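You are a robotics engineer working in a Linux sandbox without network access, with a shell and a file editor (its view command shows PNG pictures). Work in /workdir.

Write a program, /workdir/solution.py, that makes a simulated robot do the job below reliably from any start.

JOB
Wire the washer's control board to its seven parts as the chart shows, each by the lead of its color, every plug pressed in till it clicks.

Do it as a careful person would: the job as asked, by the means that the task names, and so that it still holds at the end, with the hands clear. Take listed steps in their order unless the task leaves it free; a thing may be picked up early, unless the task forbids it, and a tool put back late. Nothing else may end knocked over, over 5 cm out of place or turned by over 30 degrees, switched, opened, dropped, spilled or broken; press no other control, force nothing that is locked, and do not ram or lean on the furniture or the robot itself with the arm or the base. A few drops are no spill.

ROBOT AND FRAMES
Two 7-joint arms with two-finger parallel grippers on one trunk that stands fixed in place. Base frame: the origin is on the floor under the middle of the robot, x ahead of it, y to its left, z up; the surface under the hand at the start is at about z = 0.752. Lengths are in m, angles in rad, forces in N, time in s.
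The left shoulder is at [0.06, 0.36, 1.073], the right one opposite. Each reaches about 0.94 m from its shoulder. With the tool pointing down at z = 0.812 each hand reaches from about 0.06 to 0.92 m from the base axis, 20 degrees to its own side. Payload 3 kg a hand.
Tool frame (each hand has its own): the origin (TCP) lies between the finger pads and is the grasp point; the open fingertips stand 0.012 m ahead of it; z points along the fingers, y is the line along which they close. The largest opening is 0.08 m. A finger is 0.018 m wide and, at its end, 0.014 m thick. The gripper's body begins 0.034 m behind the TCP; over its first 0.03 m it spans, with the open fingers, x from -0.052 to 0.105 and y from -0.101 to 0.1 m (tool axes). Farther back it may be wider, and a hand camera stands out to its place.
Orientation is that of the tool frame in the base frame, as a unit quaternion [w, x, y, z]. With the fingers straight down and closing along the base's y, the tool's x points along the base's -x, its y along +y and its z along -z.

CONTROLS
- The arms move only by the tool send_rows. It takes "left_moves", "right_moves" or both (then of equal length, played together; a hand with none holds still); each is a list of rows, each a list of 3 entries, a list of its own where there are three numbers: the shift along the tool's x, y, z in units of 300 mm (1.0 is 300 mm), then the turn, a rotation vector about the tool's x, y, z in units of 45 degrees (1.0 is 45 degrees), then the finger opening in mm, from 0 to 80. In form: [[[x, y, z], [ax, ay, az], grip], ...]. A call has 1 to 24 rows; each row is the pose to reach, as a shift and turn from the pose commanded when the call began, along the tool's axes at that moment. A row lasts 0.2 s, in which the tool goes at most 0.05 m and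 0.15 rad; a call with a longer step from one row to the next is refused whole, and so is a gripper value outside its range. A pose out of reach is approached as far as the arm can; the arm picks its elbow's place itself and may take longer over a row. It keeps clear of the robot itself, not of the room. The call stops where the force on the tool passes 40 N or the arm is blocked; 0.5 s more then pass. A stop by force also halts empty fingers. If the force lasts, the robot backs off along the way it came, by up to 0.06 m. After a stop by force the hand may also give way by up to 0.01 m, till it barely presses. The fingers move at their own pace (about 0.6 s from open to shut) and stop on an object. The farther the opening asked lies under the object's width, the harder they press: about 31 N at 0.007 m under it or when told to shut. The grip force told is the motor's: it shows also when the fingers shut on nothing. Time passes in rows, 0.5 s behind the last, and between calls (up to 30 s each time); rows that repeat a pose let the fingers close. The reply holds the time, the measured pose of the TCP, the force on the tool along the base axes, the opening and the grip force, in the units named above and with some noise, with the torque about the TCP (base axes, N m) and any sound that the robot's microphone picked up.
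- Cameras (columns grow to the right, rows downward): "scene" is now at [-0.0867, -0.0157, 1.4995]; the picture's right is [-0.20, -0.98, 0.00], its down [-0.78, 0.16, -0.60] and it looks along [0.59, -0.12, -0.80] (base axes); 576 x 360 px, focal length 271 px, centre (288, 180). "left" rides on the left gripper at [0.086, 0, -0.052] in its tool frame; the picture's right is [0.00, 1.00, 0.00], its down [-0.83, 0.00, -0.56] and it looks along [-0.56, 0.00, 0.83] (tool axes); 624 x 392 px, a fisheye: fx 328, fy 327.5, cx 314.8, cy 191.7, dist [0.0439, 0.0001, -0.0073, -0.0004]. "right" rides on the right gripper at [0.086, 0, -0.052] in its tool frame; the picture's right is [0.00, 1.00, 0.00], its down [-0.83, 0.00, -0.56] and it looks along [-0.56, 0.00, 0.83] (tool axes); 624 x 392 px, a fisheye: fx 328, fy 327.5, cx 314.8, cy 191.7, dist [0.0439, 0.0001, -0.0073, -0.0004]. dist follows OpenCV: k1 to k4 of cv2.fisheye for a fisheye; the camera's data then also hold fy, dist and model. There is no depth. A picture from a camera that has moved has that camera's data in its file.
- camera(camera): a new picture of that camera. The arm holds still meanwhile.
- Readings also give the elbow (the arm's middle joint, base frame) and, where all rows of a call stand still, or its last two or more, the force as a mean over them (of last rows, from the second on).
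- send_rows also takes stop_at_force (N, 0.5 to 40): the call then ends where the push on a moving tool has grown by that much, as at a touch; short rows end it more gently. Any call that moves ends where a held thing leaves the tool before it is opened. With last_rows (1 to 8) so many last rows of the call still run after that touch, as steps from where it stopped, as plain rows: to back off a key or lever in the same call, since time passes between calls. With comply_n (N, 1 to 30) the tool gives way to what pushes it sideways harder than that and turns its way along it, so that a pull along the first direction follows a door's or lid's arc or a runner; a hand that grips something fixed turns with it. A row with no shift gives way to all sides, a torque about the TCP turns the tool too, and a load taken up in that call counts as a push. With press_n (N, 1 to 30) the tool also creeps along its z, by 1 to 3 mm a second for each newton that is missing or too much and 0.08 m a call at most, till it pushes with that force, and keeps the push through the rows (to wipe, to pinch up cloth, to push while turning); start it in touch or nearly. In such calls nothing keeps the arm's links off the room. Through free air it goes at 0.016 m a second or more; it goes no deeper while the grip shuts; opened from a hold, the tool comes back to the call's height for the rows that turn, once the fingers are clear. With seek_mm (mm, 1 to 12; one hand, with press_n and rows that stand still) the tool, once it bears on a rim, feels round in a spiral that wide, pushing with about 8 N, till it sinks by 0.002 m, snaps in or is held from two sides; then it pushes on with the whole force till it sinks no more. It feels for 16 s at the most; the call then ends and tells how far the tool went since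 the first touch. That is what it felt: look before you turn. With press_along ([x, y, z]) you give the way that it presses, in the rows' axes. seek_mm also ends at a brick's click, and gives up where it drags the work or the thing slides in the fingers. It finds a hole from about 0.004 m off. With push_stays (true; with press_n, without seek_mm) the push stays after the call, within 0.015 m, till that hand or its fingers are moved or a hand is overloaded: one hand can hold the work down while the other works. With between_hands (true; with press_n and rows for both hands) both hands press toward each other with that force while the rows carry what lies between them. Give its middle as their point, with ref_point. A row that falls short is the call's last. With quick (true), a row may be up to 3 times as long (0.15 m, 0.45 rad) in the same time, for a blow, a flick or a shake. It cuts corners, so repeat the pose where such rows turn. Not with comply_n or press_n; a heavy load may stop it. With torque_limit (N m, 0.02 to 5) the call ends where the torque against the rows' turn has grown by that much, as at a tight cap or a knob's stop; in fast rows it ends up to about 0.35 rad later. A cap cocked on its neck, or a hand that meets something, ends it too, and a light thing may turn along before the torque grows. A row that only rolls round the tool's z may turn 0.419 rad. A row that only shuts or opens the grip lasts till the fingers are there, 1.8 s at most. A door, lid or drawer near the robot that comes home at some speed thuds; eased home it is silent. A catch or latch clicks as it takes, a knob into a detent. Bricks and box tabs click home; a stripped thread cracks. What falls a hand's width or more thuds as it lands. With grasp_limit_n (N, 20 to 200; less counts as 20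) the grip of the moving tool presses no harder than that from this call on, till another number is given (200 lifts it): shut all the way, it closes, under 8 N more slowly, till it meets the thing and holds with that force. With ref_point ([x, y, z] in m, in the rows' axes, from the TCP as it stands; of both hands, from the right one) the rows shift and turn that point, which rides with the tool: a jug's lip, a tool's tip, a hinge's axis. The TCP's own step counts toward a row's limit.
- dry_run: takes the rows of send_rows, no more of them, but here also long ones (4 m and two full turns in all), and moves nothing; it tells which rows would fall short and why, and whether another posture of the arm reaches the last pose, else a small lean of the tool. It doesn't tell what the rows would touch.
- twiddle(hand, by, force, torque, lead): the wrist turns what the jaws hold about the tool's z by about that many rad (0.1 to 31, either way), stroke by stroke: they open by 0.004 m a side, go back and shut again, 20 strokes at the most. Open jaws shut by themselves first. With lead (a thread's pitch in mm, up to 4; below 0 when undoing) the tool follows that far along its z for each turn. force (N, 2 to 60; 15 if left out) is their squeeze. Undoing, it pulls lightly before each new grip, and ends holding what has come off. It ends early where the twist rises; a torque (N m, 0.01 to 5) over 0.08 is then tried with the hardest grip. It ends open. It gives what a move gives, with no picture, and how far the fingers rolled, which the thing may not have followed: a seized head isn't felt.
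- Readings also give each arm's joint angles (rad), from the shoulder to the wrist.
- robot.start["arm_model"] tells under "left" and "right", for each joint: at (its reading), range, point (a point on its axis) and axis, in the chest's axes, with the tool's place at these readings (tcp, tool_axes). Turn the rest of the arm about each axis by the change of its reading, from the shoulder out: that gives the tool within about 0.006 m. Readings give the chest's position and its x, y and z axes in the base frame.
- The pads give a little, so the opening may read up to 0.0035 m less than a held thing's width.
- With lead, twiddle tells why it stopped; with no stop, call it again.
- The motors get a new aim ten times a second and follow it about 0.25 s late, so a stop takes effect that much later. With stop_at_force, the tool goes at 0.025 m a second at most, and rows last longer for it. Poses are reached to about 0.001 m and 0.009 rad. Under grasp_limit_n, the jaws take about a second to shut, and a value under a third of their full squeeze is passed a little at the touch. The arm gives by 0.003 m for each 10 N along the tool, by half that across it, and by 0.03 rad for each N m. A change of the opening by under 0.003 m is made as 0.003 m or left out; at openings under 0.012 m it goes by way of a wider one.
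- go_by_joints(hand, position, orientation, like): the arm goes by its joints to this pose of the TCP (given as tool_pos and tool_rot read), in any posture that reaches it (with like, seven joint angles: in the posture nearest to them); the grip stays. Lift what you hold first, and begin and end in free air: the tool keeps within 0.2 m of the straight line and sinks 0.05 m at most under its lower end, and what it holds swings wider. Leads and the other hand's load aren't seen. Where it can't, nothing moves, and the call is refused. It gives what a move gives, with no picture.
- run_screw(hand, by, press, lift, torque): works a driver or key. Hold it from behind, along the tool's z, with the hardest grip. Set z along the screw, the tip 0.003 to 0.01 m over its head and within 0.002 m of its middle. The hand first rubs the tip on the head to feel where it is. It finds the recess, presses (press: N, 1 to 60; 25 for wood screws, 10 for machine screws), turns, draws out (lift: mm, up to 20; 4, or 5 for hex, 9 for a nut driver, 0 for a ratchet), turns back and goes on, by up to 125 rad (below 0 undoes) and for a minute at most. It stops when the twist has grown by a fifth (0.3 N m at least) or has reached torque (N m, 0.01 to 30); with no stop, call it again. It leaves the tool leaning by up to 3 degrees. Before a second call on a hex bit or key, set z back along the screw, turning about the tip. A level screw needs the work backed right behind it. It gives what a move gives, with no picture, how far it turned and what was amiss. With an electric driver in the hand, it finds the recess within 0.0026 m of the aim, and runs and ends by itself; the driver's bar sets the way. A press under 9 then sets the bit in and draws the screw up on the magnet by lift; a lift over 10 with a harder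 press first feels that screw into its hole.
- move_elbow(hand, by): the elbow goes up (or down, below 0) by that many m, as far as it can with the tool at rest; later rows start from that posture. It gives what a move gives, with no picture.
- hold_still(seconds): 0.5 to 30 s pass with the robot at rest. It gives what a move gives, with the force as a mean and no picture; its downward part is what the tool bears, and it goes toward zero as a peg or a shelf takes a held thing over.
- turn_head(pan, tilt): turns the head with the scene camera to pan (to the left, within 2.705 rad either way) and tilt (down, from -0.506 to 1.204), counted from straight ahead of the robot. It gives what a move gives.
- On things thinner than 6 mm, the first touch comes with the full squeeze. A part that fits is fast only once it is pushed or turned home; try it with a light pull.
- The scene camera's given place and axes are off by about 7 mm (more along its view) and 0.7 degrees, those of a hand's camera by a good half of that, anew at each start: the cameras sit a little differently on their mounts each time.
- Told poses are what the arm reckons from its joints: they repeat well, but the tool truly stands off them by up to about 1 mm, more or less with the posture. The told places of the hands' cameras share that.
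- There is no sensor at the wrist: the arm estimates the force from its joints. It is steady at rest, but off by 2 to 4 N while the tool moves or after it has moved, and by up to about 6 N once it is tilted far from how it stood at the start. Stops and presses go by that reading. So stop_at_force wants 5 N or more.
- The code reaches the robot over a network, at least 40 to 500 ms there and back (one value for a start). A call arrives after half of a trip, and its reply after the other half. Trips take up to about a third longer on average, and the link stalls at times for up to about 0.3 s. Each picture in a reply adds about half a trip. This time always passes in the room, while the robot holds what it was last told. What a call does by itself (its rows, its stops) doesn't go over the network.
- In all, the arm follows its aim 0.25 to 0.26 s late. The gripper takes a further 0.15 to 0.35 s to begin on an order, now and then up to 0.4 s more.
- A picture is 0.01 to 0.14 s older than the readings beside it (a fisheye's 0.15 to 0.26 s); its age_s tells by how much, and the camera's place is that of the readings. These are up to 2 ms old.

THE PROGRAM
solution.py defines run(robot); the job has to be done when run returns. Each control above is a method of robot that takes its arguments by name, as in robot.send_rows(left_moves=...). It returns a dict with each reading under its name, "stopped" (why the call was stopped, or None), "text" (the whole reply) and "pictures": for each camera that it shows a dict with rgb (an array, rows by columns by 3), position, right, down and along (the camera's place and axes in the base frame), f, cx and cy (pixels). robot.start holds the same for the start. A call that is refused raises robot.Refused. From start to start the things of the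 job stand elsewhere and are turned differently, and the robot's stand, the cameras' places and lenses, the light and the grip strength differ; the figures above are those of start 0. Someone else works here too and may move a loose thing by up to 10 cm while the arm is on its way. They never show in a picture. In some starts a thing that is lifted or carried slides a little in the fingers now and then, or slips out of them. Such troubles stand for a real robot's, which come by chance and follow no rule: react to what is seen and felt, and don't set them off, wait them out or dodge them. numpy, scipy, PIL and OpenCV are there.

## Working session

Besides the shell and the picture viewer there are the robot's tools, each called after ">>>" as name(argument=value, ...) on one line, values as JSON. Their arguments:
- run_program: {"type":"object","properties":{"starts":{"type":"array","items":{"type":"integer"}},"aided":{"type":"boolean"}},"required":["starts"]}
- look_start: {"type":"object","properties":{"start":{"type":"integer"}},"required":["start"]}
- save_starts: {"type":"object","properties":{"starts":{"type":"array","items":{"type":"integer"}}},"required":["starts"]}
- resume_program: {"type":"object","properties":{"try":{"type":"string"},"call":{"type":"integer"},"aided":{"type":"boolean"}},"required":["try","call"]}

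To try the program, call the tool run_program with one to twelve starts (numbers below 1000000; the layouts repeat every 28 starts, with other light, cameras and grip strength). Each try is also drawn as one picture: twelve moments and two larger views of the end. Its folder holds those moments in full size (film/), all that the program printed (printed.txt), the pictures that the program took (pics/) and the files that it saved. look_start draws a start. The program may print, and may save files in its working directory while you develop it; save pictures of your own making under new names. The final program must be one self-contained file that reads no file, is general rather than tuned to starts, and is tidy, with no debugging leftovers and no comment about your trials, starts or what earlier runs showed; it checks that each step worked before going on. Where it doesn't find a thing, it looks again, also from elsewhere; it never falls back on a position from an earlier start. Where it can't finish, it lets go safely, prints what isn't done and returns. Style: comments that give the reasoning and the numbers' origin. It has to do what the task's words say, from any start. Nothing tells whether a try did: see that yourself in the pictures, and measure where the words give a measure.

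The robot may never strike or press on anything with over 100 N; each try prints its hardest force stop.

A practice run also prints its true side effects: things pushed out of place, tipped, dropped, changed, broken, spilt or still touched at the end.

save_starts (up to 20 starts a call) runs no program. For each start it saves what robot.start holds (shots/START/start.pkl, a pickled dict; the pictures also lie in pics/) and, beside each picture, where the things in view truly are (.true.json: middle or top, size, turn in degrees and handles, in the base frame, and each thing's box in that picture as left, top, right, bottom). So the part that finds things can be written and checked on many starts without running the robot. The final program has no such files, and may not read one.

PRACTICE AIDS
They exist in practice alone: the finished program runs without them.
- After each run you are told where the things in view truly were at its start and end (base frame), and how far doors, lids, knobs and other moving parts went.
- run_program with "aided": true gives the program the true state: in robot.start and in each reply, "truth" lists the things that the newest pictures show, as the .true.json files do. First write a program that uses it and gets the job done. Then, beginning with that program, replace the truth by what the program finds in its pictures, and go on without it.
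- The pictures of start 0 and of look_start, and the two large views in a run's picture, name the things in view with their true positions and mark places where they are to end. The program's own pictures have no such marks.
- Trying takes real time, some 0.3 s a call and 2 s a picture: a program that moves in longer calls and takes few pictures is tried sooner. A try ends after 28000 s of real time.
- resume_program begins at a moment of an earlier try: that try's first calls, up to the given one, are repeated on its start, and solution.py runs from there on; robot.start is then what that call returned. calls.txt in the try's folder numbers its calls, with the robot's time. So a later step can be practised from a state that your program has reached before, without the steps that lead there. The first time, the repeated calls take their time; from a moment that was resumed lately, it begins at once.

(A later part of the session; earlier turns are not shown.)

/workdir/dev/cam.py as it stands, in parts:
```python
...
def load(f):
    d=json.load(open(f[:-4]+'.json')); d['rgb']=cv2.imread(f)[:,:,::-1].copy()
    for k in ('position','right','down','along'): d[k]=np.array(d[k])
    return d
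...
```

>>> run_program(starts=[100,9,1,12,21,3,10,19], aided=true)

```text
start 100: the program ran to its end; ended at 4839 s after 2612 calls; force stops 1, the hardest at 40 N; side effects: none; picture: runs/030_start100/film.png
truly, at the start (base frame, m): yellow lead middle [0.6, 0.285, 0.743]; yellow plug middle [0.58, 0.183, 0.748], turned -89.0 degrees; yellow plug middle [0.622, 0.184, 0.748], turned -87.0 degrees; red lead middle [0.61, -0.51, 0.743]; red plug middle [0.553, -0.424, 0.748], turned -71.0 degrees; red plug middle [0.592, -0.408, 0.748], turned -72.0 degrees; purple lead middle [0.415, -0.454, 0.743]; purple plug middle [0.388, -0.354, 0.748], turned -87.0 degrees; purple plug middle [0.43, -0.351, 0.748], turned -84.0 degrees; blue lead middle [0.443, 0.296, 0.743]; blue plug middle [0.408, 0.198, 0.748], turned -100.0 degrees; blue plug middle [0.449, 0.192, 0.748], turned -97.0 degrees; green lead middle [0.695, 0.293, 0.743]; green plug middle [0.692, 0.189, 0.748], turned -78.0 degrees; green plug middle [0.733, 0.196, 0.748], turned -83.0 degrees; orange lead middle [0.534, 0.305, 0.743]
truly, at the end (base frame, m): yellow lead middle [0.59, 0.026, 0.826]; yellow plug middle [0.505, -0.016, 0.784], turned 0.0 degrees; yellow plug middle [0.66, 0.086, 0.804], turned 0.0 degrees; red lead middle [0.602, -0.052, 0.823]; red plug middle [0.505, -0.058, 0.784], turned -180.0 degrees; red plug middle [0.66, 0.024, 0.804], turned -179.0 degrees; purple lead middle [0.598, 0.001, 0.809]; purple plug middle [0.66, -0.038, 0.804], turned 0.0 degrees; purple plug middle [0.505, 0.026, 0.784], turned 0.0 degrees; blue lead middle [0.585, -0.074, 0.833]; blue plug middle [0.505, -0.142, 0.784], turned -179.0 degrees; blue plug middle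 [0.66, -0.1, 0.804], turned 0.0 degrees; green lead middle [0.562, -0.169, 0.802]; green plug middle [0.505, -0.227, 0.784], turned 0.0 degrees; green plug middle [0.66, -0.162, 0.804], turned -1.0 degrees; orange lead middle [0.596, -0.134, 0.824]
All seven leads are plugged in.
Steps that failed on the way: 50. Plugs that slipped from the fingers: 4. Touches of an arm on the room: 0.

start 9: the program ran to its end; ended at 4709 s after 2300 calls; force stops 2, the hardest at 41 N; side effects: none; picture: runs/030_start9/film.png
truly, at the start (base frame, m): yellow lead middle [0.642, 0.315, 0.743]; yellow plug middle [0.595, 0.223, 0.748], turned -105.0 degrees; yellow plug middle [0.635, 0.212, 0.748], turned -103.0 degrees; red lead middle [0.57, -0.489, 0.743]; red plug middle [0.56, -0.386, 0.748], turned -99.0 degrees; red plug middle [0.602, -0.391, 0.748], turned -100.0 degrees; purple lead middle [0.459, -0.424, 0.743]; purple plug middle [0.399, -0.339, 0.748], turned -66.0 degrees; purple plug middle [0.437, -0.322, 0.748], turned -63.0 degrees; blue lead middle [0.391, 0.288, 0.743]; blue plug middle [0.399, 0.184, 0.748], turned -77.0 degrees; blue plug middle [0.439, 0.195, 0.748], turned -74.0 degrees; green lead middle [0.721, 0.315, 0.743]; green plug middle [0.699, 0.214, 0.748], turned -89.0 degrees; green plug middle [0.741, 0.213, 0.748], turned -93.0 degrees; orange lead middle [0.507, 0.319, 0.743]
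truly, at the end (base frame, m): yellow lead middle [0.593, 0.013, 0.831]; yellow plug middle [0.505, -0.016, 0.784], turned 0.0 degrees; yellow plug middle [0.66, 0.086, 0.804], turned -180.0 degrees; red lead middle [0.572, 0.018, 0.81]; red plug middle [0.505, -0.058, 0.784], turned 0.0 degrees; red plug middle [0.66, 0.024, 0.804], turned -1.0 degrees; purple lead middle [0.573, -0.012, 0.847]; purple plug middle [0.505, 0.026, 0.784], turned -1.0 degrees; purple plug middle [0.66, -0.038, 0.804], turned -1.0 degrees; blue lead middle [0.581, -0.087, 0.799]; blue plug middle [0.505, -0.142, 0.784], turned -180.0 degrees; blue plug middle [0.66, -0.1, 0.804], turned 0.0 degrees; green lead middle [0.561, -0.161, 0.809]; green plug middle [0.505, -0.226, 0.784], turned 180.0 degrees; green plug middle [0.66, -0.162, 0.804], turned 0.0 degrees; orange lead middle [0.588, -0.161, 0.813]
All seven leads are plugged in.
Steps that failed on the way: 41. Plugs that slipped from the fingers: 5. Touches of an arm on the room: 0.

start 1: the program ran to its end; ended at 3671 s after 1913 calls; force stops 2, the hardest at 40 N; side effects: none; picture: runs/030_start1/film.png
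truly, at the start (base frame, m): yellow lead middle [0.674, 0.418, 0.743]; yellow plug middle [0.63, 0.324, 0.748], turned -103.0 degrees; yellow plug middle [0.671, 0.315, 0.748], turned -101.0 degrees; red lead middle [0.541, -0.405, 0.745]; red plug middle [0.575, -0.307, 0.748], turned -123.0 degrees; red plug middle [0.612, -0.329, 0.748], turned -119.0 degrees; purple lead middle [0.545, -0.396, 0.744]; purple plug middle [0.478, -0.318, 0.748], turned -64.0 degrees; purple plug middle [0.516, -0.295, 0.748], turned 118.0 degrees; blue lead middle [0.516, 0.375, 0.743]; blue plug middle [0.462, 0.287, 0.748], turned -112.0 degrees; blue plug middle [0.501, 0.272, 0.748], turned -109.0 degrees; green lead middle [0.863, 0.367, 0.743]; green plug middle [0.803, 0.282, 0.748], turned -112.0 degrees; green plug middle [0.842, 0.265, 0.748], turned -116.0 degrees; orange lead middle [0.592, 0.371, 0.743]
truly, at the end (base frame, m): yellow lead middle [0.644, 0.111, 0.841]; yellow plug middle [0.71, 0.186, 0.804], turned 0.0 degrees; yellow plug middle [0.555, 0.084, 0.784], turned 0.0 degrees; red lead middle [0.646, 0.054, 0.795]; red plug middle [0.555, 0.042, 0.784], turned -180.0 degrees; red plug middle [0.71, 0.124, 0.804], turned 180.0 degrees; purple lead middle [0.64, 0.097, 0.851]; purple plug middle [0.71, 0.062, 0.804], turned -2.0 degrees; purple plug middle [0.555, 0.126, 0.784], turned -179.0 degrees; blue lead middle [0.624, 0.002, 0.828]; blue plug middle [0.71, 0.0, 0.804], turned -180.0 degrees; blue plug middle [0.555, -0.042, 0.784], turned -180.0 degrees; green lead middle [0.616, -0.066, 0.8]; green plug middle [0.555, -0.127, 0.784], turned 0.0 degrees; green plug middle [0.71, -0.062, 0.804], turned -1.0 degrees; orange lead middle [0.621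, -0.072, 0.851]
All seven leads are plugged in.
Steps that failed on the way: 29. Plugs that slipped from the fingers: 4. Touches of an arm on the room: 0.

start 12: the program ran to its end; ended at 4219 s after 2061 calls; force stops 0; side effects: wb black lead a on the floor; wb black lead b on the floor; picture: runs/030_start12/film.png
truly, at the start (base frame, m): yellow lead middle [0.662, 0.325, 0.744]; yellow plug middle [0.635, 0.229, 0.748], turned -74.0 degrees; yellow plug middle [0.677, 0.219, 0.748], turned -52.0 degrees; red lead middle [0.654, -0.475, 0.745]; red plug middle [0.583, -0.397, 0.748], turned -58.0 degrees; red plug middle [0.62, -0.379, 0.748], turned -63.0 degrees; purple lead middle [0.491, -0.483, 0.743]; purple plug middle [0.459, -0.384, 0.748], turned -84.0 degrees; purple plug middle [0.501, -0.38, 0.748], turned -81.0 degrees; blue lead middle [0.467, 0.281, 0.743]; blue plug middle [0.438, 0.182, 0.748], turned -98.0 degrees; blue plug middle [0.479, 0.178, 0.748], turned -94.0 degrees; green lead middle [0.7, 0.335, 0.744]; green plug middle [0.721, 0.233, 0.748], turned -69.0 degrees; green plug middle [0.753, 0.247, 0.748], turned -52.0 degrees; orange lead middle [0.548, 0.292, 0.743]
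truly, at the end (base frame, m): yellow lead middle [0.623, 0.045, 0.861]; yellow plug middle [0.555, -0.016, 0.784], turned -180.0 degrees; yellow plug middle [0.71, 0.086, 0.804], turned -1.0 degrees; red lead middle [0.65, -0.053, 0.826]; red plug middle [0.555, -0.058, 0.784], turned 0.0 degrees; red plug middle [0.71, 0.024, 0.804], turned -180.0 degrees; purple lead middle [0.64, 0.035, 0.842]; purple plug middle [0.71, -0.038, 0.804], turned 0.0 degrees; purple plug middle [0.555, 0.026, 0.784], turned -180.0 degrees; blue lead middle [0.634, -0.084, 0.814]; blue plug middle [0.555, -0.142, 0.784], turned 0.0 degrees; blue plug middle [0.71, -0.1, 0.804], turned 0.0 degrees; green lead middle [0.64, -0.224, 0.808]; green plug middle [0.71, -0.162, 0.804], turned 0.0 degrees; green plug middle [0.555, -0.226, 0.784], turned 180.0 degrees; orange lead middle [0.651, -0.14, 0.811]
Not done: these leads are not plugged in at both ends: black
Steps that failed on the way: 40. Plugs that slipped from the fingers: 2. Touches of an arm on the room: 0.

start 21: the program ran to its end; ended at 3473 s after 1739 calls; force stops 0; side effects: none; picture: runs/030_start21/film.png
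truly, at the start (base frame, m): yellow lead middle [0.582, 0.285, 0.744]; yellow plug middle [0.588, 0.186, 0.748], turned -51.0 degrees; yellow plug middle [0.627, 0.189, 0.748], turned 17.0 degrees; red lead middle [0.53, -0.493, 0.743]; red plug middle [0.541, -0.39, 0.748], turned -110.0 degrees; red plug middle [0.581, -0.403, 0.748], turned -111.0 degrees; purple lead middle [0.46, -0.515, 0.743]; purple plug middle [0.427, -0.416, 0.748], turned -83.0 degrees; purple plug middle [0.468, -0.411, 0.748], turned -80.0 degrees; blue lead middle [0.411, 0.313, 0.743]; blue plug middle [0.426, 0.21, 0.748], turned -73.0 degrees; blue plug middle [0.466, 0.224, 0.748], turned -69.0 degrees; green lead middle [0.768, 0.234, 0.743]; green plug middle [0.765, 0.13, 0.748], turned -79.0 degrees; green plug middle [0.806, 0.137, 0.748], turned -83.0 degrees; orange lead middle [0.532, 0.269, 0.744]
truly, at the end (base frame, m): yellow lead middle [0.565, 0.065, 0.816]; yellow plug middle [0.505, -0.016, 0.784], turned -180.0 degrees; yellow plug middle [0.66, 0.086, 0.804], turned 0.0 degrees; red lead middle [0.587, -0.036, 0.797]; red plug middle [0.505, -0.058, 0.784], turned -180.0 degrees; red plug middle [0.66, 0.024, 0.804], turned -180.0 degrees; purple lead middle [0.584, -0.009, 0.804]; purple plug middle [0.505, 0.026, 0.784], turned 0.0 degrees; purple plug middle [0.66, -0.038, 0.804], turned 0.0 degrees; blue lead middle [0.577, -0.083, 0.805]; blue plug middle [0.66, -0.1, 0.804], turned 0.0 degrees; blue plug middle [0.505, -0.142, 0.784], turned -180.0 degrees; green lead middle [0.574, -0.181, 0.807]; green plug middle [0.505, -0.226, 0.784], turned 0.0 degrees; green plug middle [0.66, -0.162, 0.804], turned 180.0 degrees; orange lead middle [0.601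, -0.142, 0.805]
All seven leads are plugged in.
Steps that failed on the way: 30. Plugs that slipped from the fingers: 1. Touches of an arm on the room: 0.

start 3: the program ran to its end; ended at 3113 s after 1781 calls; force stops 1, the hardest at 40 N; side effects: none; picture: runs/030_start3/film.png
truly, at the start (base frame, m): yellow lead middle [0.501, 0.349, 0.744]; yellow plug middle [0.483, 0.244, 0.748], turned 166.0 degrees; yellow plug middle [0.52, 0.25, 0.748], turned -120.0 degrees; red lead middle [0.466, -0.429, 0.743]; red plug middle [0.424, -0.334, 0.748], turned -80.0 degrees; red plug middle [0.465, -0.325, 0.748], turned -81.0 degrees; purple lead middle [0.336, -0.434, 0.743]; purple plug middle [0.331, -0.331, 0.748], turned -99.0 degrees; purple plug middle [0.372, -0.337, 0.748], turned -96.0 degrees; blue lead middle [0.281, 0.331, 0.743]; blue plug middle [0.293, 0.228, 0.748], turned -80.0 degrees; blue plug middle [0.333, 0.241, 0.748], turned -73.0 degrees; green lead middle [0.556, 0.341, 0.744]; green plug middle [0.571, 0.238, 0.748], turned -56.0 degrees; green plug middle [0.61, 0.253, 0.748], turned -30.0 degrees; orange lead middle [0.435, 0.347, 0.743]
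truly, at the end (base frame, m): yellow lead middle [0.49, 0.064, 0.814]; yellow plug middle [0.56, 0.136, 0.804], turned -180.0 degrees; yellow plug middle [0.405, 0.034, 0.784], turned -180.0 degrees; red lead middle [0.49, -0.01, 0.822]; red plug middle [0.56, 0.074, 0.804], turned 179.0 degrees; red plug middle [0.405, -0.008, 0.784], turned 0.0 degrees; purple lead middle [0.488, 0.041, 0.809]; purple plug middle [0.405, 0.076, 0.784], turned 0.0 degrees; purple plug middle [0.56, 0.012, 0.804], turned 0.0 degrees; blue lead middle [0.493, -0.105, 0.81]; blue plug middle [0.56, -0.05, 0.804], turned 0.0 degrees; blue plug middle [0.405, -0.092, 0.784], turned -180.0 degrees; green lead middle [0.474, -0.11, 0.81]; green plug middle [0.405, -0.176, 0.784], turned -180.0 degrees; green plug middle [0.56, -0.112, 0.804], turned 0.0 degrees; orange lead middle [0.499, -0.095, 0.8]
All seven leads are plugged in.
Steps that failed on the way: 23. Plugs that slipped from the fingers: 2. Touches of an arm on the room: 2.

start 10: the program ran to its end; ended at 4222 s after 2230 calls; force stops 0; side effects: none; picture: runs/030_start10/film.png
truly, at the start (base frame, m): yellow lead middle [0.54, 0.411, 0.743]; yellow plug middle [0.482, 0.325, 0.748], turned -112.0 degrees; yellow plug middle [0.52, 0.309, 0.748], turned -110.0 degrees; red lead middle [0.445, -0.374, 0.744]; red plug middle [0.446, -0.269, 0.748], turned 146.0 degrees; red plug middle [0.486, -0.28, 0.748], turned -145.0 degrees; purple lead middle [0.428, -0.411, 0.744]; purple plug middle [0.359, -0.332, 0.748], turned -27.0 degrees; purple plug middle [0.397, -0.313, 0.748], turned -36.0 degrees; blue lead middle [0.351, 0.321, 0.743]; blue plug middle [0.296, 0.232, 0.748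], turned -113.0 degrees; blue plug middle [0.336, 0.218, 0.748], turned -106.0 degrees; green lead middle [0.656, 0.38, 0.743]; green plug middle [0.609, 0.287, 0.748], turned -104.0 degrees; green plug middle [0.65, 0.276, 0.748], turned -108.0 degrees; orange lead middle [0.392, 0.386, 0.744]
truly, at the end (base frame, m): yellow lead middle [0.493, 0.139, 0.8]; yellow plug middle [0.405, 0.084, 0.784], turned 0.0 degrees; yellow plug middle [0.56, 0.186, 0.804], turned -179.0 degrees; red lead middle [0.476, 0.093, 0.805]; red plug middle [0.56, 0.124, 0.804], turned 180.0 degrees; red plug middle [0.405, 0.042, 0.784], turned 0.0 degrees; purple lead middle [0.492, 0.093, 0.796]; purple plug middle [0.56, 0.062, 0.804], turned -180.0 degrees; purple plug middle [0.405, 0.126, 0.784], turned 180.0 degrees; blue lead middle [0.484, 0.016, 0.85]; blue plug middle [0.56, 0.0, 0.804], turned 0.0 degrees; blue plug middle [0.405, -0.042, 0.784], turned -180.0 degrees; green lead middle [0.485, -0.051, 0.821]; green plug middle [0.56, -0.062, 0.804], turned 180.0 degrees; green plug middle [0.405, -0.126, 0.784], turned 0.0 degrees; orange lead middle [0.489, -0.05, 0.816]
All seven leads are plugged in.
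Steps that failed on the way: 36. Plugs that slipped from the fingers: 4. Touches of an arm on the room: 0.

start 19: the program ran to its end; ended at 4555 s after 2298 calls; force stops 2, the hardest at 40 N; side effects: none; picture: runs/030_start19/film.png
truly, at the start (base frame, m): yellow lead middle [0.57, 0.269, 0.743]; yellow plug middle [0.582, 0.166, 0.748], turned -71.0 degrees; yellow plug middle [0.622, 0.18, 0.748], turned -69.0 degrees; red lead middle [0.523, -0.481, 0.743]; red plug middle [0.527, -0.377, 0.748], turned -106.0 degrees; red plug middle [0.568, -0.387, 0.748], turned -107.0 degrees; purple lead middle [0.412, -0.441, 0.743]; purple plug middle [0.394, -0.338, 0.748], turned -91.0 degrees; purple plug middle [0.436, -0.339, 0.748], turned -88.0 degrees; blue lead middle [0.43, 0.315, 0.743]; blue plug middle [0.426, 0.211, 0.748], turned -83.0 degrees; blue plug middle [0.467, 0.218, 0.748], turned -58.0 degrees; green lead middle [0.719, 0.278, 0.743]; green plug middle [0.682, 0.181, 0.748], turned -98.0 degrees; green plug middle [0.723, 0.174, 0.748], turned -102.0 degrees; orange lead middle [0.478, 0.264, 0.745]
truly, at the end (base frame, m): yellow lead middle [0.602, 0.007, 0.832]; yellow plug middle [0.66, 0.086, 0.804], turned 0.0 degrees; yellow plug middle [0.505, -0.016, 0.784], turned -180.0 degrees; red lead middle [0.596, -0.043, 0.802]; red plug middle [0.505, -0.058, 0.784], turned 0.0 degrees; red plug middle [0.66, 0.024, 0.804], turned -179.0 degrees; purple lead middle [0.585, -0.008, 0.802]; purple plug middle [0.66, -0.038, 0.804], turned 0.0 degrees; purple plug middle [0.505, 0.026, 0.784], turned 0.0 degrees; blue lead middle [0.585, -0.076, 0.815]; blue plug middle [0.505, -0.142, 0.784],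 turned -179.0 degrees; blue plug middle [0.66, -0.1, 0.804], turned 180.0 degrees; green lead middle [0.733, 0.275, 0.743]; green plug middle [0.703, 0.176, 0.748], turned -90.0 degrees; green plug middle [0.742, 0.172, 0.748], turned -104.0 degrees; orange lead middle [0.599, -0.138, 0.807]
Not done: these leads are not plugged in at both ends: green
Steps that failed on the way: 49. Plugs that slipped from the fingers: 1. Touches of an arm on the room: 0.
```

```bash
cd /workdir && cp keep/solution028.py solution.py
echo == 12; n=$(grep -n "black" runs/030_start12/log.txt | grep -E "take|fetch|pick" | head -1 | cut -d: -f1); grep -nE "black|thud|DROP|left the tool|lay_down|TROUBLE" runs/030_start12/log.txt | awk -F: -v n=$n '$1>=n' | grep -v "in pick\| pick \| lying \| plan " | cut -c1-170 | head -50
echo == 19; grep -E "green" runs/030_start19/log.txt | grep -v " lying " | cut -c1-150 | head -24
echo == 3; grep -B6 -A3 LEANT runs/030_start3/log.txt | cut -c1-260
```

```text
== 12
168: 884.3 #464 take right black [ 0.679  -0.3729  0.9462]
171: 917.5 #480 TWINNED black
181: 946.4 #496  TROUBLE in take : something lies in the fingers' way
192: 974.6 #512  TROUBLE in take : something lies in the fingers' way
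203:1004.2 #528  TROUBLE in take : something lies in the fingers' way
213:1064.5 #551 lay_down right
223:1113.3 #576  TROUBLE in take : something lies in the fingers' way
233:1169.2 #598 lay_down right
256:1278.4 #657  TROUBLE in catch : no plug hangs there
261:1293.1 #665  TROUBLE in catch : no plug hangs there
264:1314.4 #673  TROUBLE in catch : no plug hangs there
270:1332.0 #682  TROUBLE in catch : no plug hangs there
272:1350.4 #686 TROUBLE DROP right red ['right'] ['catch', 'advance'] [ 0.03 -0.17  0.52]
278:1362.6 #695  TROUBLE in catch : no plug hangs there
280:1362.6 #695 lay_down right
292:1450.7 #736  TROUBLE in take : something lies in the fingers' way
303:1481.2 #752  TROUBLE in take : something lies in the fingers' way
313:1538.3 #774 lay_down right
324:1646.5 #821 lay_down right
344:1773.8 #884  TROUBLE in fetch : the cable was missed
350:1821.4 #905  TROUBLE in fetch : the cable was missed
355:1863.0 #924  TROUBLE in fetch : the cable was missed
372:1981.7 #977 lay_down left
383:2062.5 #1011 lay_down right
384:2090.7 #1022 wire black
385:2093.1 #1024 fetch left black True
391:2120.1 #1036  TROUBLE in fetch : something lies in the fingers' way
392:2126.4 #1038 fetch left black True
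398:2149.1 #1049  TROUBLE in fetch : something lies in the fingers' way
399:2154.5 #1051 fetch left black True
405:2177.6 #1062  TROUBLE in fetch : something lies in the fingers' way
406:2183.2 #1064 fetch right black True
409:2207.0 #1075  TROUBLE in fetch : the cable was missed
410:2211.7 #1077 fetch right black True
527:2848.7 #1392  TROUBLE in take : the fingers did not close on the plug alone
588:3114.5 #1521 TROUBLE DROP right purple ['right'] ['catch', 'advance'] [ 0.03 -0.17  0.52]
589:3116.0 #1522    send_rows ['r'] stopped: None heard: thud, thud [1. 1. 2.] [ 1. -2. -0.] []
595:3131.9 #1531  TROUBLE in catch : no plug hangs there
603:3188.1 #1549 lay_down right
613:3233.6 #1573  TROUBLE in take : the plug is no longer where it was
623:3277.5 #1595  TROUBLE in take : the plug is no longer where it was
630:3290.5 #1602  TROUBLE in take : the plug is no longer where it was
637:3303.8 #1609  TROUBLE in take : the plug is no longer where it was
647:3347.1 #1631  TROUBLE in take : the plug is no longer where it was
658:3368.5 #1641    send_rows ['r'] stopped: None heard: thud [-1.  0.  1.] [ 1. -3. -2.] []
660:3372.8 #1644  TROUBLE in take : the plug is no longer where it was
701:3581.1 #1747 wire black
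702:3583.5 #1749 fetch left black True
706:3614.5 #1764 fetch right black True
716:3668.7 #1785 lay_down right
== 19
 213.2 #118 plan ('green', array([0.6832, 0.188 , 4.5741]), array([0.006 , 0.0166, 0.7854])) dry runs 0
 213.2 #118 take left green [0.6832 0.188  4.5741]
 245.2 #134 TWINNED green
 333.0 #182 plan ('green', array([0.7149, 0.1812, 4.679 ]), array([0.006 , 0.0166, 0.7854])) dry runs 0
 333.0 #182 pick left green [0.7149 0.1812 4.679 ] [0.006  0.0166 0.7854]
 333.0 #182 take left green [0.7149 0.1812 4.679 ]
1681.9 #852 wire green
1684.3 #854 fetch right green True
1712.5 #868 fetch left green True
2896.6 #1459 wire green
2899.0 #1461 fetch right green True
2927.6 #1475 fetch left green True
3045.9 #1529 plan ('green', array([0.715 , 0.1818, 4.6823]), array([0.006 , 0.0166, 0.7854])) dry runs 0
3045.9 #1529 pick left green [0.715  0.1818 4.6823] [0.006  0.0166 0.7854]
3045.9 #1529 take left green [0.715  0.1818 4.6823]
3068.4 #1540 fetch left green True
3100.8 #1557 plan ('green', array([0.7329, 0.1805, 4.4944]), array([0.006 , 0.0166, 0.7854])) dry runs 0
3100.8 #1557 pick left green [0.7329 0.1805 4.4944] [0.006  0.0166 0.7854]
3100.8 #1557 take left green [0.7329 0.1805 4.4944]
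3125.1 #1570 plan ('green', array([0.7321, 0.1801, 4.4955]), array([0.006 , 0.0166, 0.7854])) dry runs 0
3125.1 #1570 pick left green [0.7321 0.1801 4.4955] [0.006  0.0166 0.7854]
3125.1 #1570 take left green [0.7321 0.1801 4.4955]
3148.2 #1582 plan ('green', array([0.7141, 0.182 , 4.6995]), array([0.006 , 0.0166, 0.7854])) dry runs 0
3148.2 #1582 pick left green [0.7141 0.182  4.6995] [0.006  0.0166 0.7854]
== 3
2975.5 #1700    swing right off 0.2 dq 0.0 None
2976.4 #1701    swing right off 0.3 dq 0.06 None
2979.5 #1704    swing right off 0.4 dq 0.0 None
2980.5 #1705    swing right off 0.5 dq 0.01 None
2982.4 #1707    fit loose ['right124', 'right125'] 0.88 [ 0.5062  0.195   1.0081 -0.3271  1.1154  0.111 ]
2986.8 #1708    swing right off 0.4 dq 0.02 None
2989.6 #1709    LEANT send_rows s z of: [5.236, -0.873]
the right wrist leant on something, up to 17 N
chest position: [0.0001, 0.0003, 1.073]
chest axes: [[1.0, 0.0001, 0.0002], [-0.0001, 1.0, -0.0001], [-0.0002, 0.0001, 1.0]]
head
2990.5 #1710    LEANT send_rows s z of: [5.236, -0.873]
the right wrist leant on something, up to 16 N
chest position: [0.0002, 0.0002, 1.073]
chest axes: [[1.0, 0.0001, 0.0], [-0.0001, 1.0, 0.0], [0.0, 0.0, 1.0]]
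```

```bash
cd /workdir && sed -n '168,285p' runs/030_start12/log.txt | grep -v "swing\|in pick\| take right\|TOUCH\| plan " | cut -c1-250; echo; echo == 19;  awk '$1>=3045 && $1<3330' runs/030_start19/log.txt | grep -v "swing\|in pick\| take left\|TOUCH\| plan " | cut -c1-170 | head -40; grep -c "fetch left green" runs/030_start19/log.txt;  grep -A3 "fetch left green" runs/030_start19/log.txt | grep cable | cut -c1-100
```

```text
 891.0 #467    fit take ['right28'] 0.83 start [ 0.679  -0.3729  0.9462] -> [ 0.6783 -0.3729  0.9667]
 899.5 #471    shut right 15.4
 917.5 #480 TWINNED black
 933.3 #488 lying ('right', 0.08, -0.33) [(1.5, 'red', [0.633, -0.386, 2.143]), (1.5, 'red', [0.613, -0.388, 1.927]), (1.5, 'purple', [0.47, -0.389, 1.786]), (1.5, 'purple', [0.454, -0.393, 1.617])]
 933.3 #488 pick right red [ 0.6333 -0.3864  2.1432] [0.006  0.0166 0.7854]
 938.1 #491    fit take ['right32'] 0.82 start [ 0.6333 -0.3864  2.1432] -> [ 0.6334 -0.3865  2.1159]
 943.3 #494    play right miss [ 1.  -0.4 15. ] [ 0.     0.002 -0.004]
 944.8 #495    play right miss [ 1.3 -0.6 15. ] [ 0.     0.002 -0.004]
 946.4 #496  TROUBLE in take : something lies in the fingers' way
 961.3 #504 lying ('right', 0.08, -0.33) [(1.5, 'purple', [0.47, -0.389, 1.788]), (1.5, 'purple', [0.455, -0.393, 1.607]), (2.09, 'red', [0.611, -0.389, 1.907]), (3.04, 'red', [0.633, -0.386, 2.135])]
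 961.3 #504 pick right purple [ 0.4701 -0.3892  1.788 ] [0.006  0.0166 0.7854]
 966.9 #507    fit take ['right36'] 0.64 start [ 0.4701 -0.3892  1.788 ] -> [ 0.4709 -0.3897  1.7346]
 971.6 #510    play right miss [ 0.5  0.2 15.1] [ 0.003  0.002 -0.002]
 973.0 #511    play right miss [ 0.6 -0.5 15.8] [ 0.002  0.003 -0.003]
 974.6 #512  TROUBLE in take : something lies in the fingers' way
 990.1 #520 lying ('right', 0.08, -0.33) [(1.76, 'purple', [0.454, -0.393, 1.619]), (2.28, 'red', [0.633, -0.386, 2.127]), (2.44, 'red', [0.612, -0.39, 1.893]), (2.84, 'purple', [0.47, -0.389, 1.783])]
 990.1 #520 pick right purple [ 0.4535 -0.3931  1.6189] [0.006  0.0166 0.7854]
 995.8 #523    fit take ['right40'] 0.75 start [ 0.4535 -0.3931  1.6189] -> [ 0.4533 -0.3939  1.5982]
1001.1 #526    play right miss [ 0.4 -0.3 15. ] [-0.005 -0.002 -0.001]
1002.5 #527    play right miss [ 0.1  0.2 14.9] [-0.004 -0.001 -0.   ]
1004.2 #528  TROUBLE in take : something lies in the fingers' way
1010.0 #530 fetch right purple True
1021.1 #536    cable 1 5308 None
1033.6 #542    cable 1920 7449 (array([-0.0953, -0.4055,  0.01  ]), array([-0.9955, -0.0946,  0.    ]), array([ 0.0245, -0.2577, -0.9659]))
1046.8 #546    play right miss [-0.1  0.7  4.6] [ 0.     0.004 -0.003]
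1048.3 #547    play right miss [-0.1  0.6  4.7] [ 0.001 -0.004  0.001]
1049.9 #548    shut right 2.0
1064.5 #551 lay_down right
1098.9 #568 lying ('right', 0.08, -0.33) [(2.35, 'red', [0.614, -0.381, 1.823]), (3.17, 'red', [0.633, -0.386, 8.412]), (5.49, 'purple', [0.615, -0.435, 1.66])]
1098.9 #568 pick right red [ 0.6136 -0.3811  1.8226] [0.006  0.0166 0.7854]
1104.4 #571    fit take ['right50'] 0.77 start [ 0.6136 -0.3811  1.8226] -> [ 0.6128 -0.3813  1.8368]
1110.3 #574    play right miss [-0.3 -1.1 14.9] [ 0.004 -0.012  0.001]
1111.7 #575    play right miss [ 0.1 -0.9 15. ] [ 0.001 -0.003 -0.002]
1113.3 #576  TROUBLE in take : something lies in the fingers' way
1118.8 #578 fetch right red True
1129.8 #584    cable 0 5462 None
1142.2 #590    cable 2817 5032 (array([ 0.137 , -0.4033,  0.0089]), array([0.9665, 0.2568, 0.    ]), array([-0.0665,  0.2501, -0.9659]))
1151.6 #593    play right miss [-0.1 -0.2  5.5] [-0.003  0.001  0.002]
1153.1 #594    play right miss [0.3 0.  5.5] [ 0.001 -0.002 -0.004]
1154.7 #595    shut right 2.0
1169.2 #598 lay_down right
1210.5 #619 lying ('right', 0.08, -0.33) [(0.19, 'red', [0.634, -0.517, 1.881]), (2.54, 'red', [0.643, -0.473, 1.848]), (5.92, 'purple', [0.61, -0.446, 1.359])]
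1210.5 #619 pick right red [ 0.6336 -0.5169  1.8815] [0.006  0.0166 0.7854]
1216.0 #622    fit take ['right60'] 0.87 start [ 0.6336 -0.5169  1.8815] -> [ 0.6336 -0.5175  1.9239]
1224.3 #626    shut right 15.4
1234.1 #631 GOT red 3
1234.1 #631 wire red
1234.1 #631 straighten right red [ 0.58 -0.27  1.26]
1242.9 #637    fit straighten ['left77', 'right61'] 0.63 start [0.006  0.0166 0.7854] -> [0.0077 0.0175 0.8785]
1248.6 #640    shut left 11.0
1254.3 #643    shut right 15.9
1255.5 #644    shut right 15.9
1261.3 #648 catch left red
1278.4 #657    fit loose ['left78', 'left79'] 0.01 [ 0.5028 -0.34    0.8999  1.987  -0.139   1.9175]
1278.4 #657  TROUBLE in catch : no plug hangs there
1278.4 #657 catch left red
1293.1 #665    fit loose ['left80', 'left81'] 0.0 [ 0.4856 -0.3439  0.9025  0.0648  0.1518  0.0678]
1293.1 #665  TROUBLE in catch : no plug hangs there
1304.2 #667 catch left red
1314.4 #673    fit loose ['left82', 'left83'] 0.0 [ 0.5052 -0.3304  0.8965  1.2754 -0.5909  1.1016]
1314.4 #673  TROUBLE in catch : no plug hangs there
1314.4 #673 catch left red
1332.0 #682    fit loose ['left84', 'left85'] 0.0 [ 0.4893 -0.1884  1.0097  0.4261  0.6135  0.6252]
1332.0 #682  TROUBLE in catch : no plug hangs there
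1341.8 #684 catch left red
1350.4 #686 TROUBLE DROP right red ['right'] ['catch', 'advance'] [ 0.03 -0.17  0.52]
1353.6 #688    hold_still [] stopped: None heard: None [-1.  0.  2.] [ 2. -3. -1.] []
1355.3 #689    shut right 0.0
1362.6 #695    fit loose ['left86', 'left87'] 0.01 [ 0.4773 -0.1982  1.007   0.1232 -0.9002 -1.0711]
1362.6 #695  TROUBLE in catch : no plug hangs there
1362.6 #695 step_back red
1362.6 #695 lay_down right
1391.9 #705 fetch right red False
1408.0 #713 fetch left red False
1435.7 #728 lying ('right', 0.08, -0.33) [(5.14, 'red', [0.634, -0.443, 1.007]), (5.87, 'red', [0.6, -0.411, 0.753]), (6.71, 'purple', [0.609, -0.448, 1.257])]
1435.7 #728 pick right red [ 0.634  -0.4434  1.0065] [0.006  0.0166 0.7854]

== 19
3045.9 #1529 lying ('left', 0.15, 0.45) [(1.51, 'green', [0.715, 0.182, 4.682]), (2.43, 'green', [0.732, 0.181, 4.512])]
3045.9 #1529 pick left green [0.715  0.1818 4.6823] [0.006  0.0166 0.7854]
3052.7 #1532    fit take ['left152'] 0.7 start [0.715  0.1818 4.6823] -> [0.713  0.1821 4.678 ]
3058.2 #1535    play left miss [ 0.2 -0.2 15.2] [0.003 0.    0.002]
3059.7 #1536    play left miss [ 0.4 -0.3 15.2] [0.003 0.    0.002]
3061.3 #1537  TROUBLE in take : something lies in the fingers' way
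3068.4 #1540 fetch left green True
3080.0 #1546    cable 0 10594 None
3092.4 #1552    cable 60 3227 None
3100.8 #1557 lying ('left', 0.15, 0.45) [(2.76, 'green', [0.733, 0.181, 4.494]), (3.73, 'green', [0.715, 0.182, 4.693])]
3100.8 #1557 pick left green [0.7329 0.1805 4.4944] [0.006  0.0166 0.7854]
3107.4 #1560    fit take ['left160'] 0.76 start [0.7329 0.1805 4.4944] -> [0.7321 0.1813 4.4997]
3112.9 #1563    play left miss [ 0.2  0.3 15.4] [-0.007  0.002  0.004]
3114.5 #1564    play left miss [ 0.1  0.  15.4] [ 0.002 -0.     0.001]
3116.1 #1565  TROUBLE in take : something lies in the fingers' way
3125.1 #1570 lying ('left', 0.15, 0.45) [(5.16, 'green', [0.732, 0.18, 4.496]), (7.47, 'green', [0.714, 0.181, 4.702])]
3125.1 #1570 pick left green [0.7321 0.1801 4.4955] [0.006  0.0166 0.7854]
3131.9 #1573    fit take ['left162'] 0.78 start [0.7321 0.1801 4.4955] -> [0.7323 0.1809 4.5145]
3137.5 #1576    play left miss [ 0.5  0.6 15.6] [-0.001  0.     0.002]
3138.9 #1577    play left miss [ 0.5  0.1 15.6] [ 0.007 -0.002  0.002]
3140.6 #1578  TROUBLE in take : something lies in the fingers' way
3148.2 #1582 lying ('left', 0.15, 0.45) [(4.45, 'green', [0.714, 0.182, 4.699]), (6.31, 'green', [0.732, 0.181, 4.478])]
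3148.2 #1582 pick left green [0.7141 0.182  4.6995] [0.006  0.0166 0.7854]
3155.2 #1585    fit take ['left164'] 0.76 start [0.7141 0.182  4.6995] -> [0.7129 0.1824 4.694 ]
3160.8 #1588    play left miss [ 0.8  0.6 15.4] [-0.001 -0.004  0.002]
3162.2 #1589    play left miss [ 0.1  0.1 15.3] [-0.001 -0.001  0.001]
3163.8 #1590  TROUBLE in take : something lies in the fingers' way
3169.8 #1592 fetch left green True
3181.4 #1598    cable 0 10773 None
3193.8 #1604    cable 289 3255 None
3202.3 #1609 lying ('left', 0.15, 0.45) [(4.34, 'green', [0.733, 0.18, 4.507]), (6.96, 'green', [0.714, 0.182, 4.692])]
3202.3 #1609 pick left green [0.7326 0.1804 4.5066] [0.006  0.0166 0.7854]
3208.9 #1612    fit take ['left172'] 0.78 start [0.7326 0.1804 4.5066] -> [0.7321 0.1808 4.5235]
3214.0 #1615    play left miss [ 1.   0.3 15.3] [0.    0.002 0.006]
3215.4 #1616    play left miss [ 0.9  0.2 15.2] [0.    0.002 0.006]
3217.1 #1617  TROUBLE in take : something lies in the fingers' way
3224.9 #1621 lying ('left', 0.15, 0.45) [(5.78, 'green', [0.714, 0.182, 4.717]), (11.77, 'green', [0.732, 0.18, 4.501])]
3224.9 #1621 pick left green [0.7143 0.1815 4.7166] [0.006  0.0166 0.7854]
3231.8 #1624    fit take ['left174'] 0.78 start [0.7143 0.1815 4.7166] -> [0.7127 0.1823 4.6967]
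3236.9 #1627    play left miss [ 0.8  0.3 15.3] [-0.    -0.001  0.001]
14
1724.6 #874    cable 0 4621 None
1737.0 #880    cable 326 12075 None
2941.6 #1483    cable 0 11547 None
3080.0 #1546    cable 0 10594 None
3092.4 #1552    cable 60 3227 None
3181.4 #1598    cable 0 10773 None
3193.8 #1604    cable 289 3255 None
3281.9 #1649    cable 0 10351 None
3294.2 #1655    cable 252 3398 None
3383.3 #1700    cable 0 10624 None
3397.6 #1707    cable 146 3334 None
3859.2 #1947    cable 0 9604 None
3871.5 #1953    cable 259 2909 None
3957.6 #1997    cable 0 11653 None
3970.0 #2003    cable 219 2950 None
4048.1 #2043    cable 0 10708 None
4060.5 #2049    cable 246 3031 (array([0.194 , 0.3422, 0.032 ]), array([-0.9998,  0.0186,  0.    ]),
4089.6 #2062    cable 0 11857 None
4102.1 #2068    cable 183 3367 None
4221.5 #2128    cable 0 10504 None
4233.8 #2134    cable 167 2688 None
4321.9 #2179    cable 0 11081 None
4334.4 #2185    cable 207 2911 None
4422.1 #2230    cable 0 11071 None
4434.4 #2236    cable 133 3487 None
4536.8 #2288    cable 0 10542 None
4549.2 #2294    cable 158 2761 None
```

View /workdir/runs/030_start12/film.png

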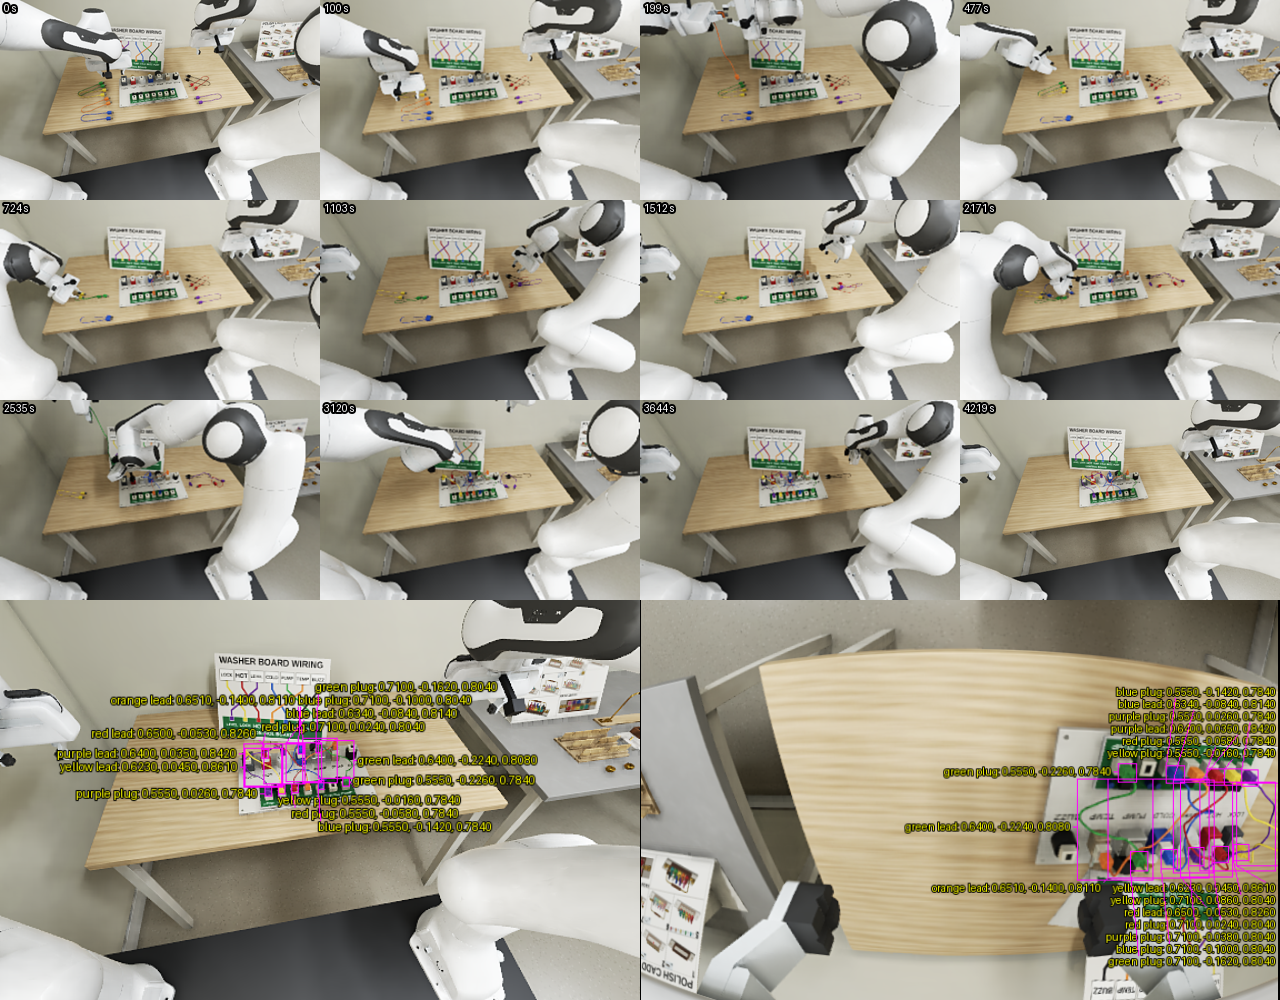

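```bash
cd /workdir && sed -n '706,735p' runs/030_start12/log.txt | grep -v "swing\|TOUCH" | cut -c1-220; python3 - <<'E'
import pickle,numpy as np
for p in pickle.load(open('/workdir/runs/030_start12/pics.pkl','rb')):
    if 1764<p[3]<1815: print(p[:4])
for c in pickle.load(open('/workdir/runs/030_start12/calls.pkl','rb')):
    if 1782<c['n']<1800: print(c['n'],c['control'],c['who'][:3],np.round(c['p0']['right'][0],3))
E
cat dev/pics.py; grep -h -A8 " lay_down " runs/0{29,30}_start*/log.txt | grep -c thud;  grep -h " lay_down " runs/0{29,30}_start*/log.txt | wc -l
```

```text
3614.5 #1764 fetch right black True
3625.3 #1770    cable 166 9262 None
3637.7 #1776    cable 7304 2928 (array([ 0.1286, -0.4106,  0.0081]), array([-0.9711,  0.2387,  0.    ]), array([ 0.,  0., -1.]))
3649.4 #1779    play right miss [0.9 0.2 4.4] [-0.001  0.002  0.003]
3651.0 #1780    play right miss [ 0.9 -0.   4.4] [ 0.     0.    -0.007]
3652.7 #1781    shut right 2.3
3659.6 #1783    play right miss [   0.3    0.1 -175.1] [-0.003  0.     0.003]
3668.7 #1785 lay_down right
3698.4 #1800 lying ('left', 0.15, 0.45) []
3698.4 #1800 plan None dry runs 0
3703.8 #1803 lying ('right', 0.15, -0.45) [(0.0, 'black', [0.569, -0.412, 1.597]), (1.41, 'black', [0.582, -0.446, 6.34])]
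3703.8 #1803 plan ('black', array([ 0.5688, -0.412 ,  1.5966]), array([0.006 , 0.0166, 0.7854])) dry runs 0
3703.8 #1803 pick right black [ 0.5688 -0.412   1.5966] [0.006  0.0166 0.7854]
3703.8 #1803 take right black [ 0.5688 -0.412   1.5966]
3710.4 #1806    fit take ['right187'] 0.65 start [ 0.5688 -0.412   1.5966] -> [ 0.5687 -0.4124  1.5853]
3718.7 #1810    shut right 15.9
3729.5 #1815 GOT black 1
3729.5 #1815 wire black
3729.5 #1815 straighten right black [ 0.58 -0.27  1.26]
3738.4 #1821    fit straighten ['left169', 'right188'] 0.45 start [0.006  0.0166 0.7854] -> [0.0019 0.0133 0.848 ]
3743.9 #1824    shut left 7.2
3750.6 #1827    shut right 15.7
('right180', 'view_panel', 'black', 1766)
('right181', 'view_panel', 'black', 1768)
('right182', 'view_panel', 'black', 1770)
('right183', 'view_panel', 'black', 1772)
('right184', 'view_panel', 'black', 1774)
('right185', 'view_panel', 'black', 1776)
('left168', 'lying_near', 'black', 1800)
('right186', 'lying_near', 'black', 1803)
('right187', 'take', 'black', 1806)
1783 send_rows ['play', 'feel', 'fetch'] [ 0.684 -0.511  0.85 ]
1784 send_rows ['play', 'feel', 'fetch'] [ 0.684 -0.511  0.872]
1785 send_rows ['play', 'feel', 'fetch'] [ 0.683 -0.512  0.97 ]
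1786 send_rows ['play', 'move', 'lay_down'] [ 0.684 -0.511  1.047]
1787 send_rows ['play', 'move', 'lay_down'] [ 0.576 -0.412  1.16 ]
1788 send_rows ['play', 'move', 'lay_down'] [ 0.577 -0.4    1.04 ]
1789 send_rows ['play', 'move', 'lay_down'] [ 0.578 -0.461  0.9  ]
1790 send_rows ['play', 'feel', 'lay_down'] [ 0.576 -0.54   0.789]
1791 send_rows ['set_grip', 'release', 'lay_down'] [ 0.577 -0.54   0.765]
1792 send_rows ['play', 'move', 'lay_down'] [ 0.578 -0.541  0.765]
1793 send_rows ['set_grip', 'release', 'fetch'] [ 0.577 -0.539  0.868]
1794 go_by_joints ['set_posture', 'play', 'park'] [ 0.577 -0.539  0.868]
1795 go_by_joints ['set_posture', 'play', 'park'] [ 0.577 -0.539  0.868]
1796 go_by_joints ['set_posture', 'play', 'park'] [ 0.577 -0.538  0.868]
1797 send_rows ['play', 'park', 'retrieve'] [ 0.576 -0.539  0.868]
1798 send_rows ['play', 'park', 'retrieve'] [ 0.577 -0.54   1.04 ]
1799 send_rows ['play', 'view', 'look_down'] [ 0.421 -0.459  1.12 ]
# pics.py run cols scale name... ; name like right53 or right53:x0,y0,x1,y1 (after flipping)
import sys,glob,cv2,numpy as np
run,cols,sc=sys.argv[1],int(sys.argv[2]),float(sys.argv[3])
files={h:sorted(glob.glob(f'/workdir/runs/{run}/pics/*_{h}.png'),key=lambda f:(len(f),f)) for h in ('left','right','scene')}
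ims=[];box=None
for a in sys.argv[4:]:
    if ',' in a: box=[int(x) for x in a.split(',')]; continue
    if a=='all': box=None; continue
    h=a.rstrip('-0123456789'); im=cv2.imread(files[h][int(a[len(h):])])
    if h!='scene': im=im[::-1,::-1].copy()
    if box: im=im[box[1]:box[3],box[0]:box[2]]
    im=cv2.resize(im,None,fx=sc,fy=sc,interpolation=cv2.INTER_CUBIC if sc>=1 else cv2.INTER_AREA)
    cv2.putText(im,a,(3,12),0,0.45,(255,0,255),1); ims.append(im)
H=max(i.shape[0] for i in ims);W=max(i.shape[1] for i in ims)
ims=[cv2.copyMakeBorder(i,0,H-i.shape[0],0,W-i.shape[1],0) for i in ims]
while len(ims)%cols: ims.append(np.zeros_like(ims[0]))
cv2.imwrite('/workdir/v/a.png',np.vstack([np.hstack(ims[i:i+cols]) for i in range(0,len(ims),cols)]))
5
98
```

```bash
cd /workdir && sed -n '736,800p' runs/030_start12/log.txt | grep -v "swing\|TOUCH" | cut -c1-220 | head -44
```

```text
3751.9 #1828    shut right 15.7
3759.8 #1832 catch left black
3778.4 #1842    fit loose ['left170', 'left171'] 0.79 [ 0.6035 -0.2488  0.9948  0.1778  0.4714  0.2175]
3778.4 #1842  TROUBLE in catch : the hanging plug cannot be reached
3778.4 #1842 catch left black
3792.1 #1849    fit loose ['left172', 'left173'] 0.76 [ 0.6029 -0.2473  0.9947  0.1512  0.4614  0.2093]
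3792.1 #1849  TROUBLE in catch : the hanging plug cannot be reached
3803.3 #1851 TROUBLE DROP right black ['right'] ['park', 'wire'] [-0.13 -0.36  0.38]
3804.7 #1852    send_rows ['r'] stopped: None heard: thud [0. 1. 2.] [ 0. -2.  0.] []
3806.5 #1853    hold_still [] stopped: None heard: thud, thud [0. 2. 2.] [ 0. -2.  1.] []
3808.1 #1854    shut right 0.0
3812.5 #1857 fetch right black False
3830.4 #1865 fetch left black False
3851.4 #1876 lying ('right', 0.15, -0.45) []
3851.4 #1876 plan None dry runs 0
3854.8 #1877 inspect
3873.8 #1887 wire black
3876.2 #1889 fetch left black True
3887.7 #1895    cable 0 13766 None
3900.2 #1901    cable 0 1996 None
3906.2 #1903 fetch right black True
3917.3 #1909    cable 1 9600 None
3929.8 #1915    cable 0 3274 None
3938.1 #1919 lying ('left', 0.08, 0.33) []
3938.1 #1919 plan None dry runs 0
3944.8 #1923 lying ('right', 0.08, -0.33) []
3944.8 #1923 plan None dry runs 0
3947.8 #1924 inspect
3967.7 #1934 wire black
3970.1 #1936 fetch right black True
3981.1 #1942    cable 2 9738 None
3993.6 #1948    cable 0 3445 None
3998.8 #1950 fetch left black True
4011.8 #1956    cable 0 13718 None
4024.3 #1962    cable 0 1935 None
4033.7 #1967 lying ('left', 0.0, 0.2) []
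4033.7 #1967 plan None dry runs 0
4039.7 #1970 lying ('right', 0.0, -0.2) []
4039.7 #1970 plan None dry runs 0
4042.8 #1971 inspect
4061.7 #1981 wire black
4064.1 #1983 fetch right black True
4076.5 #1989    cable 4 9276 None
4089.1 #1995    cable 0 3197 None
```

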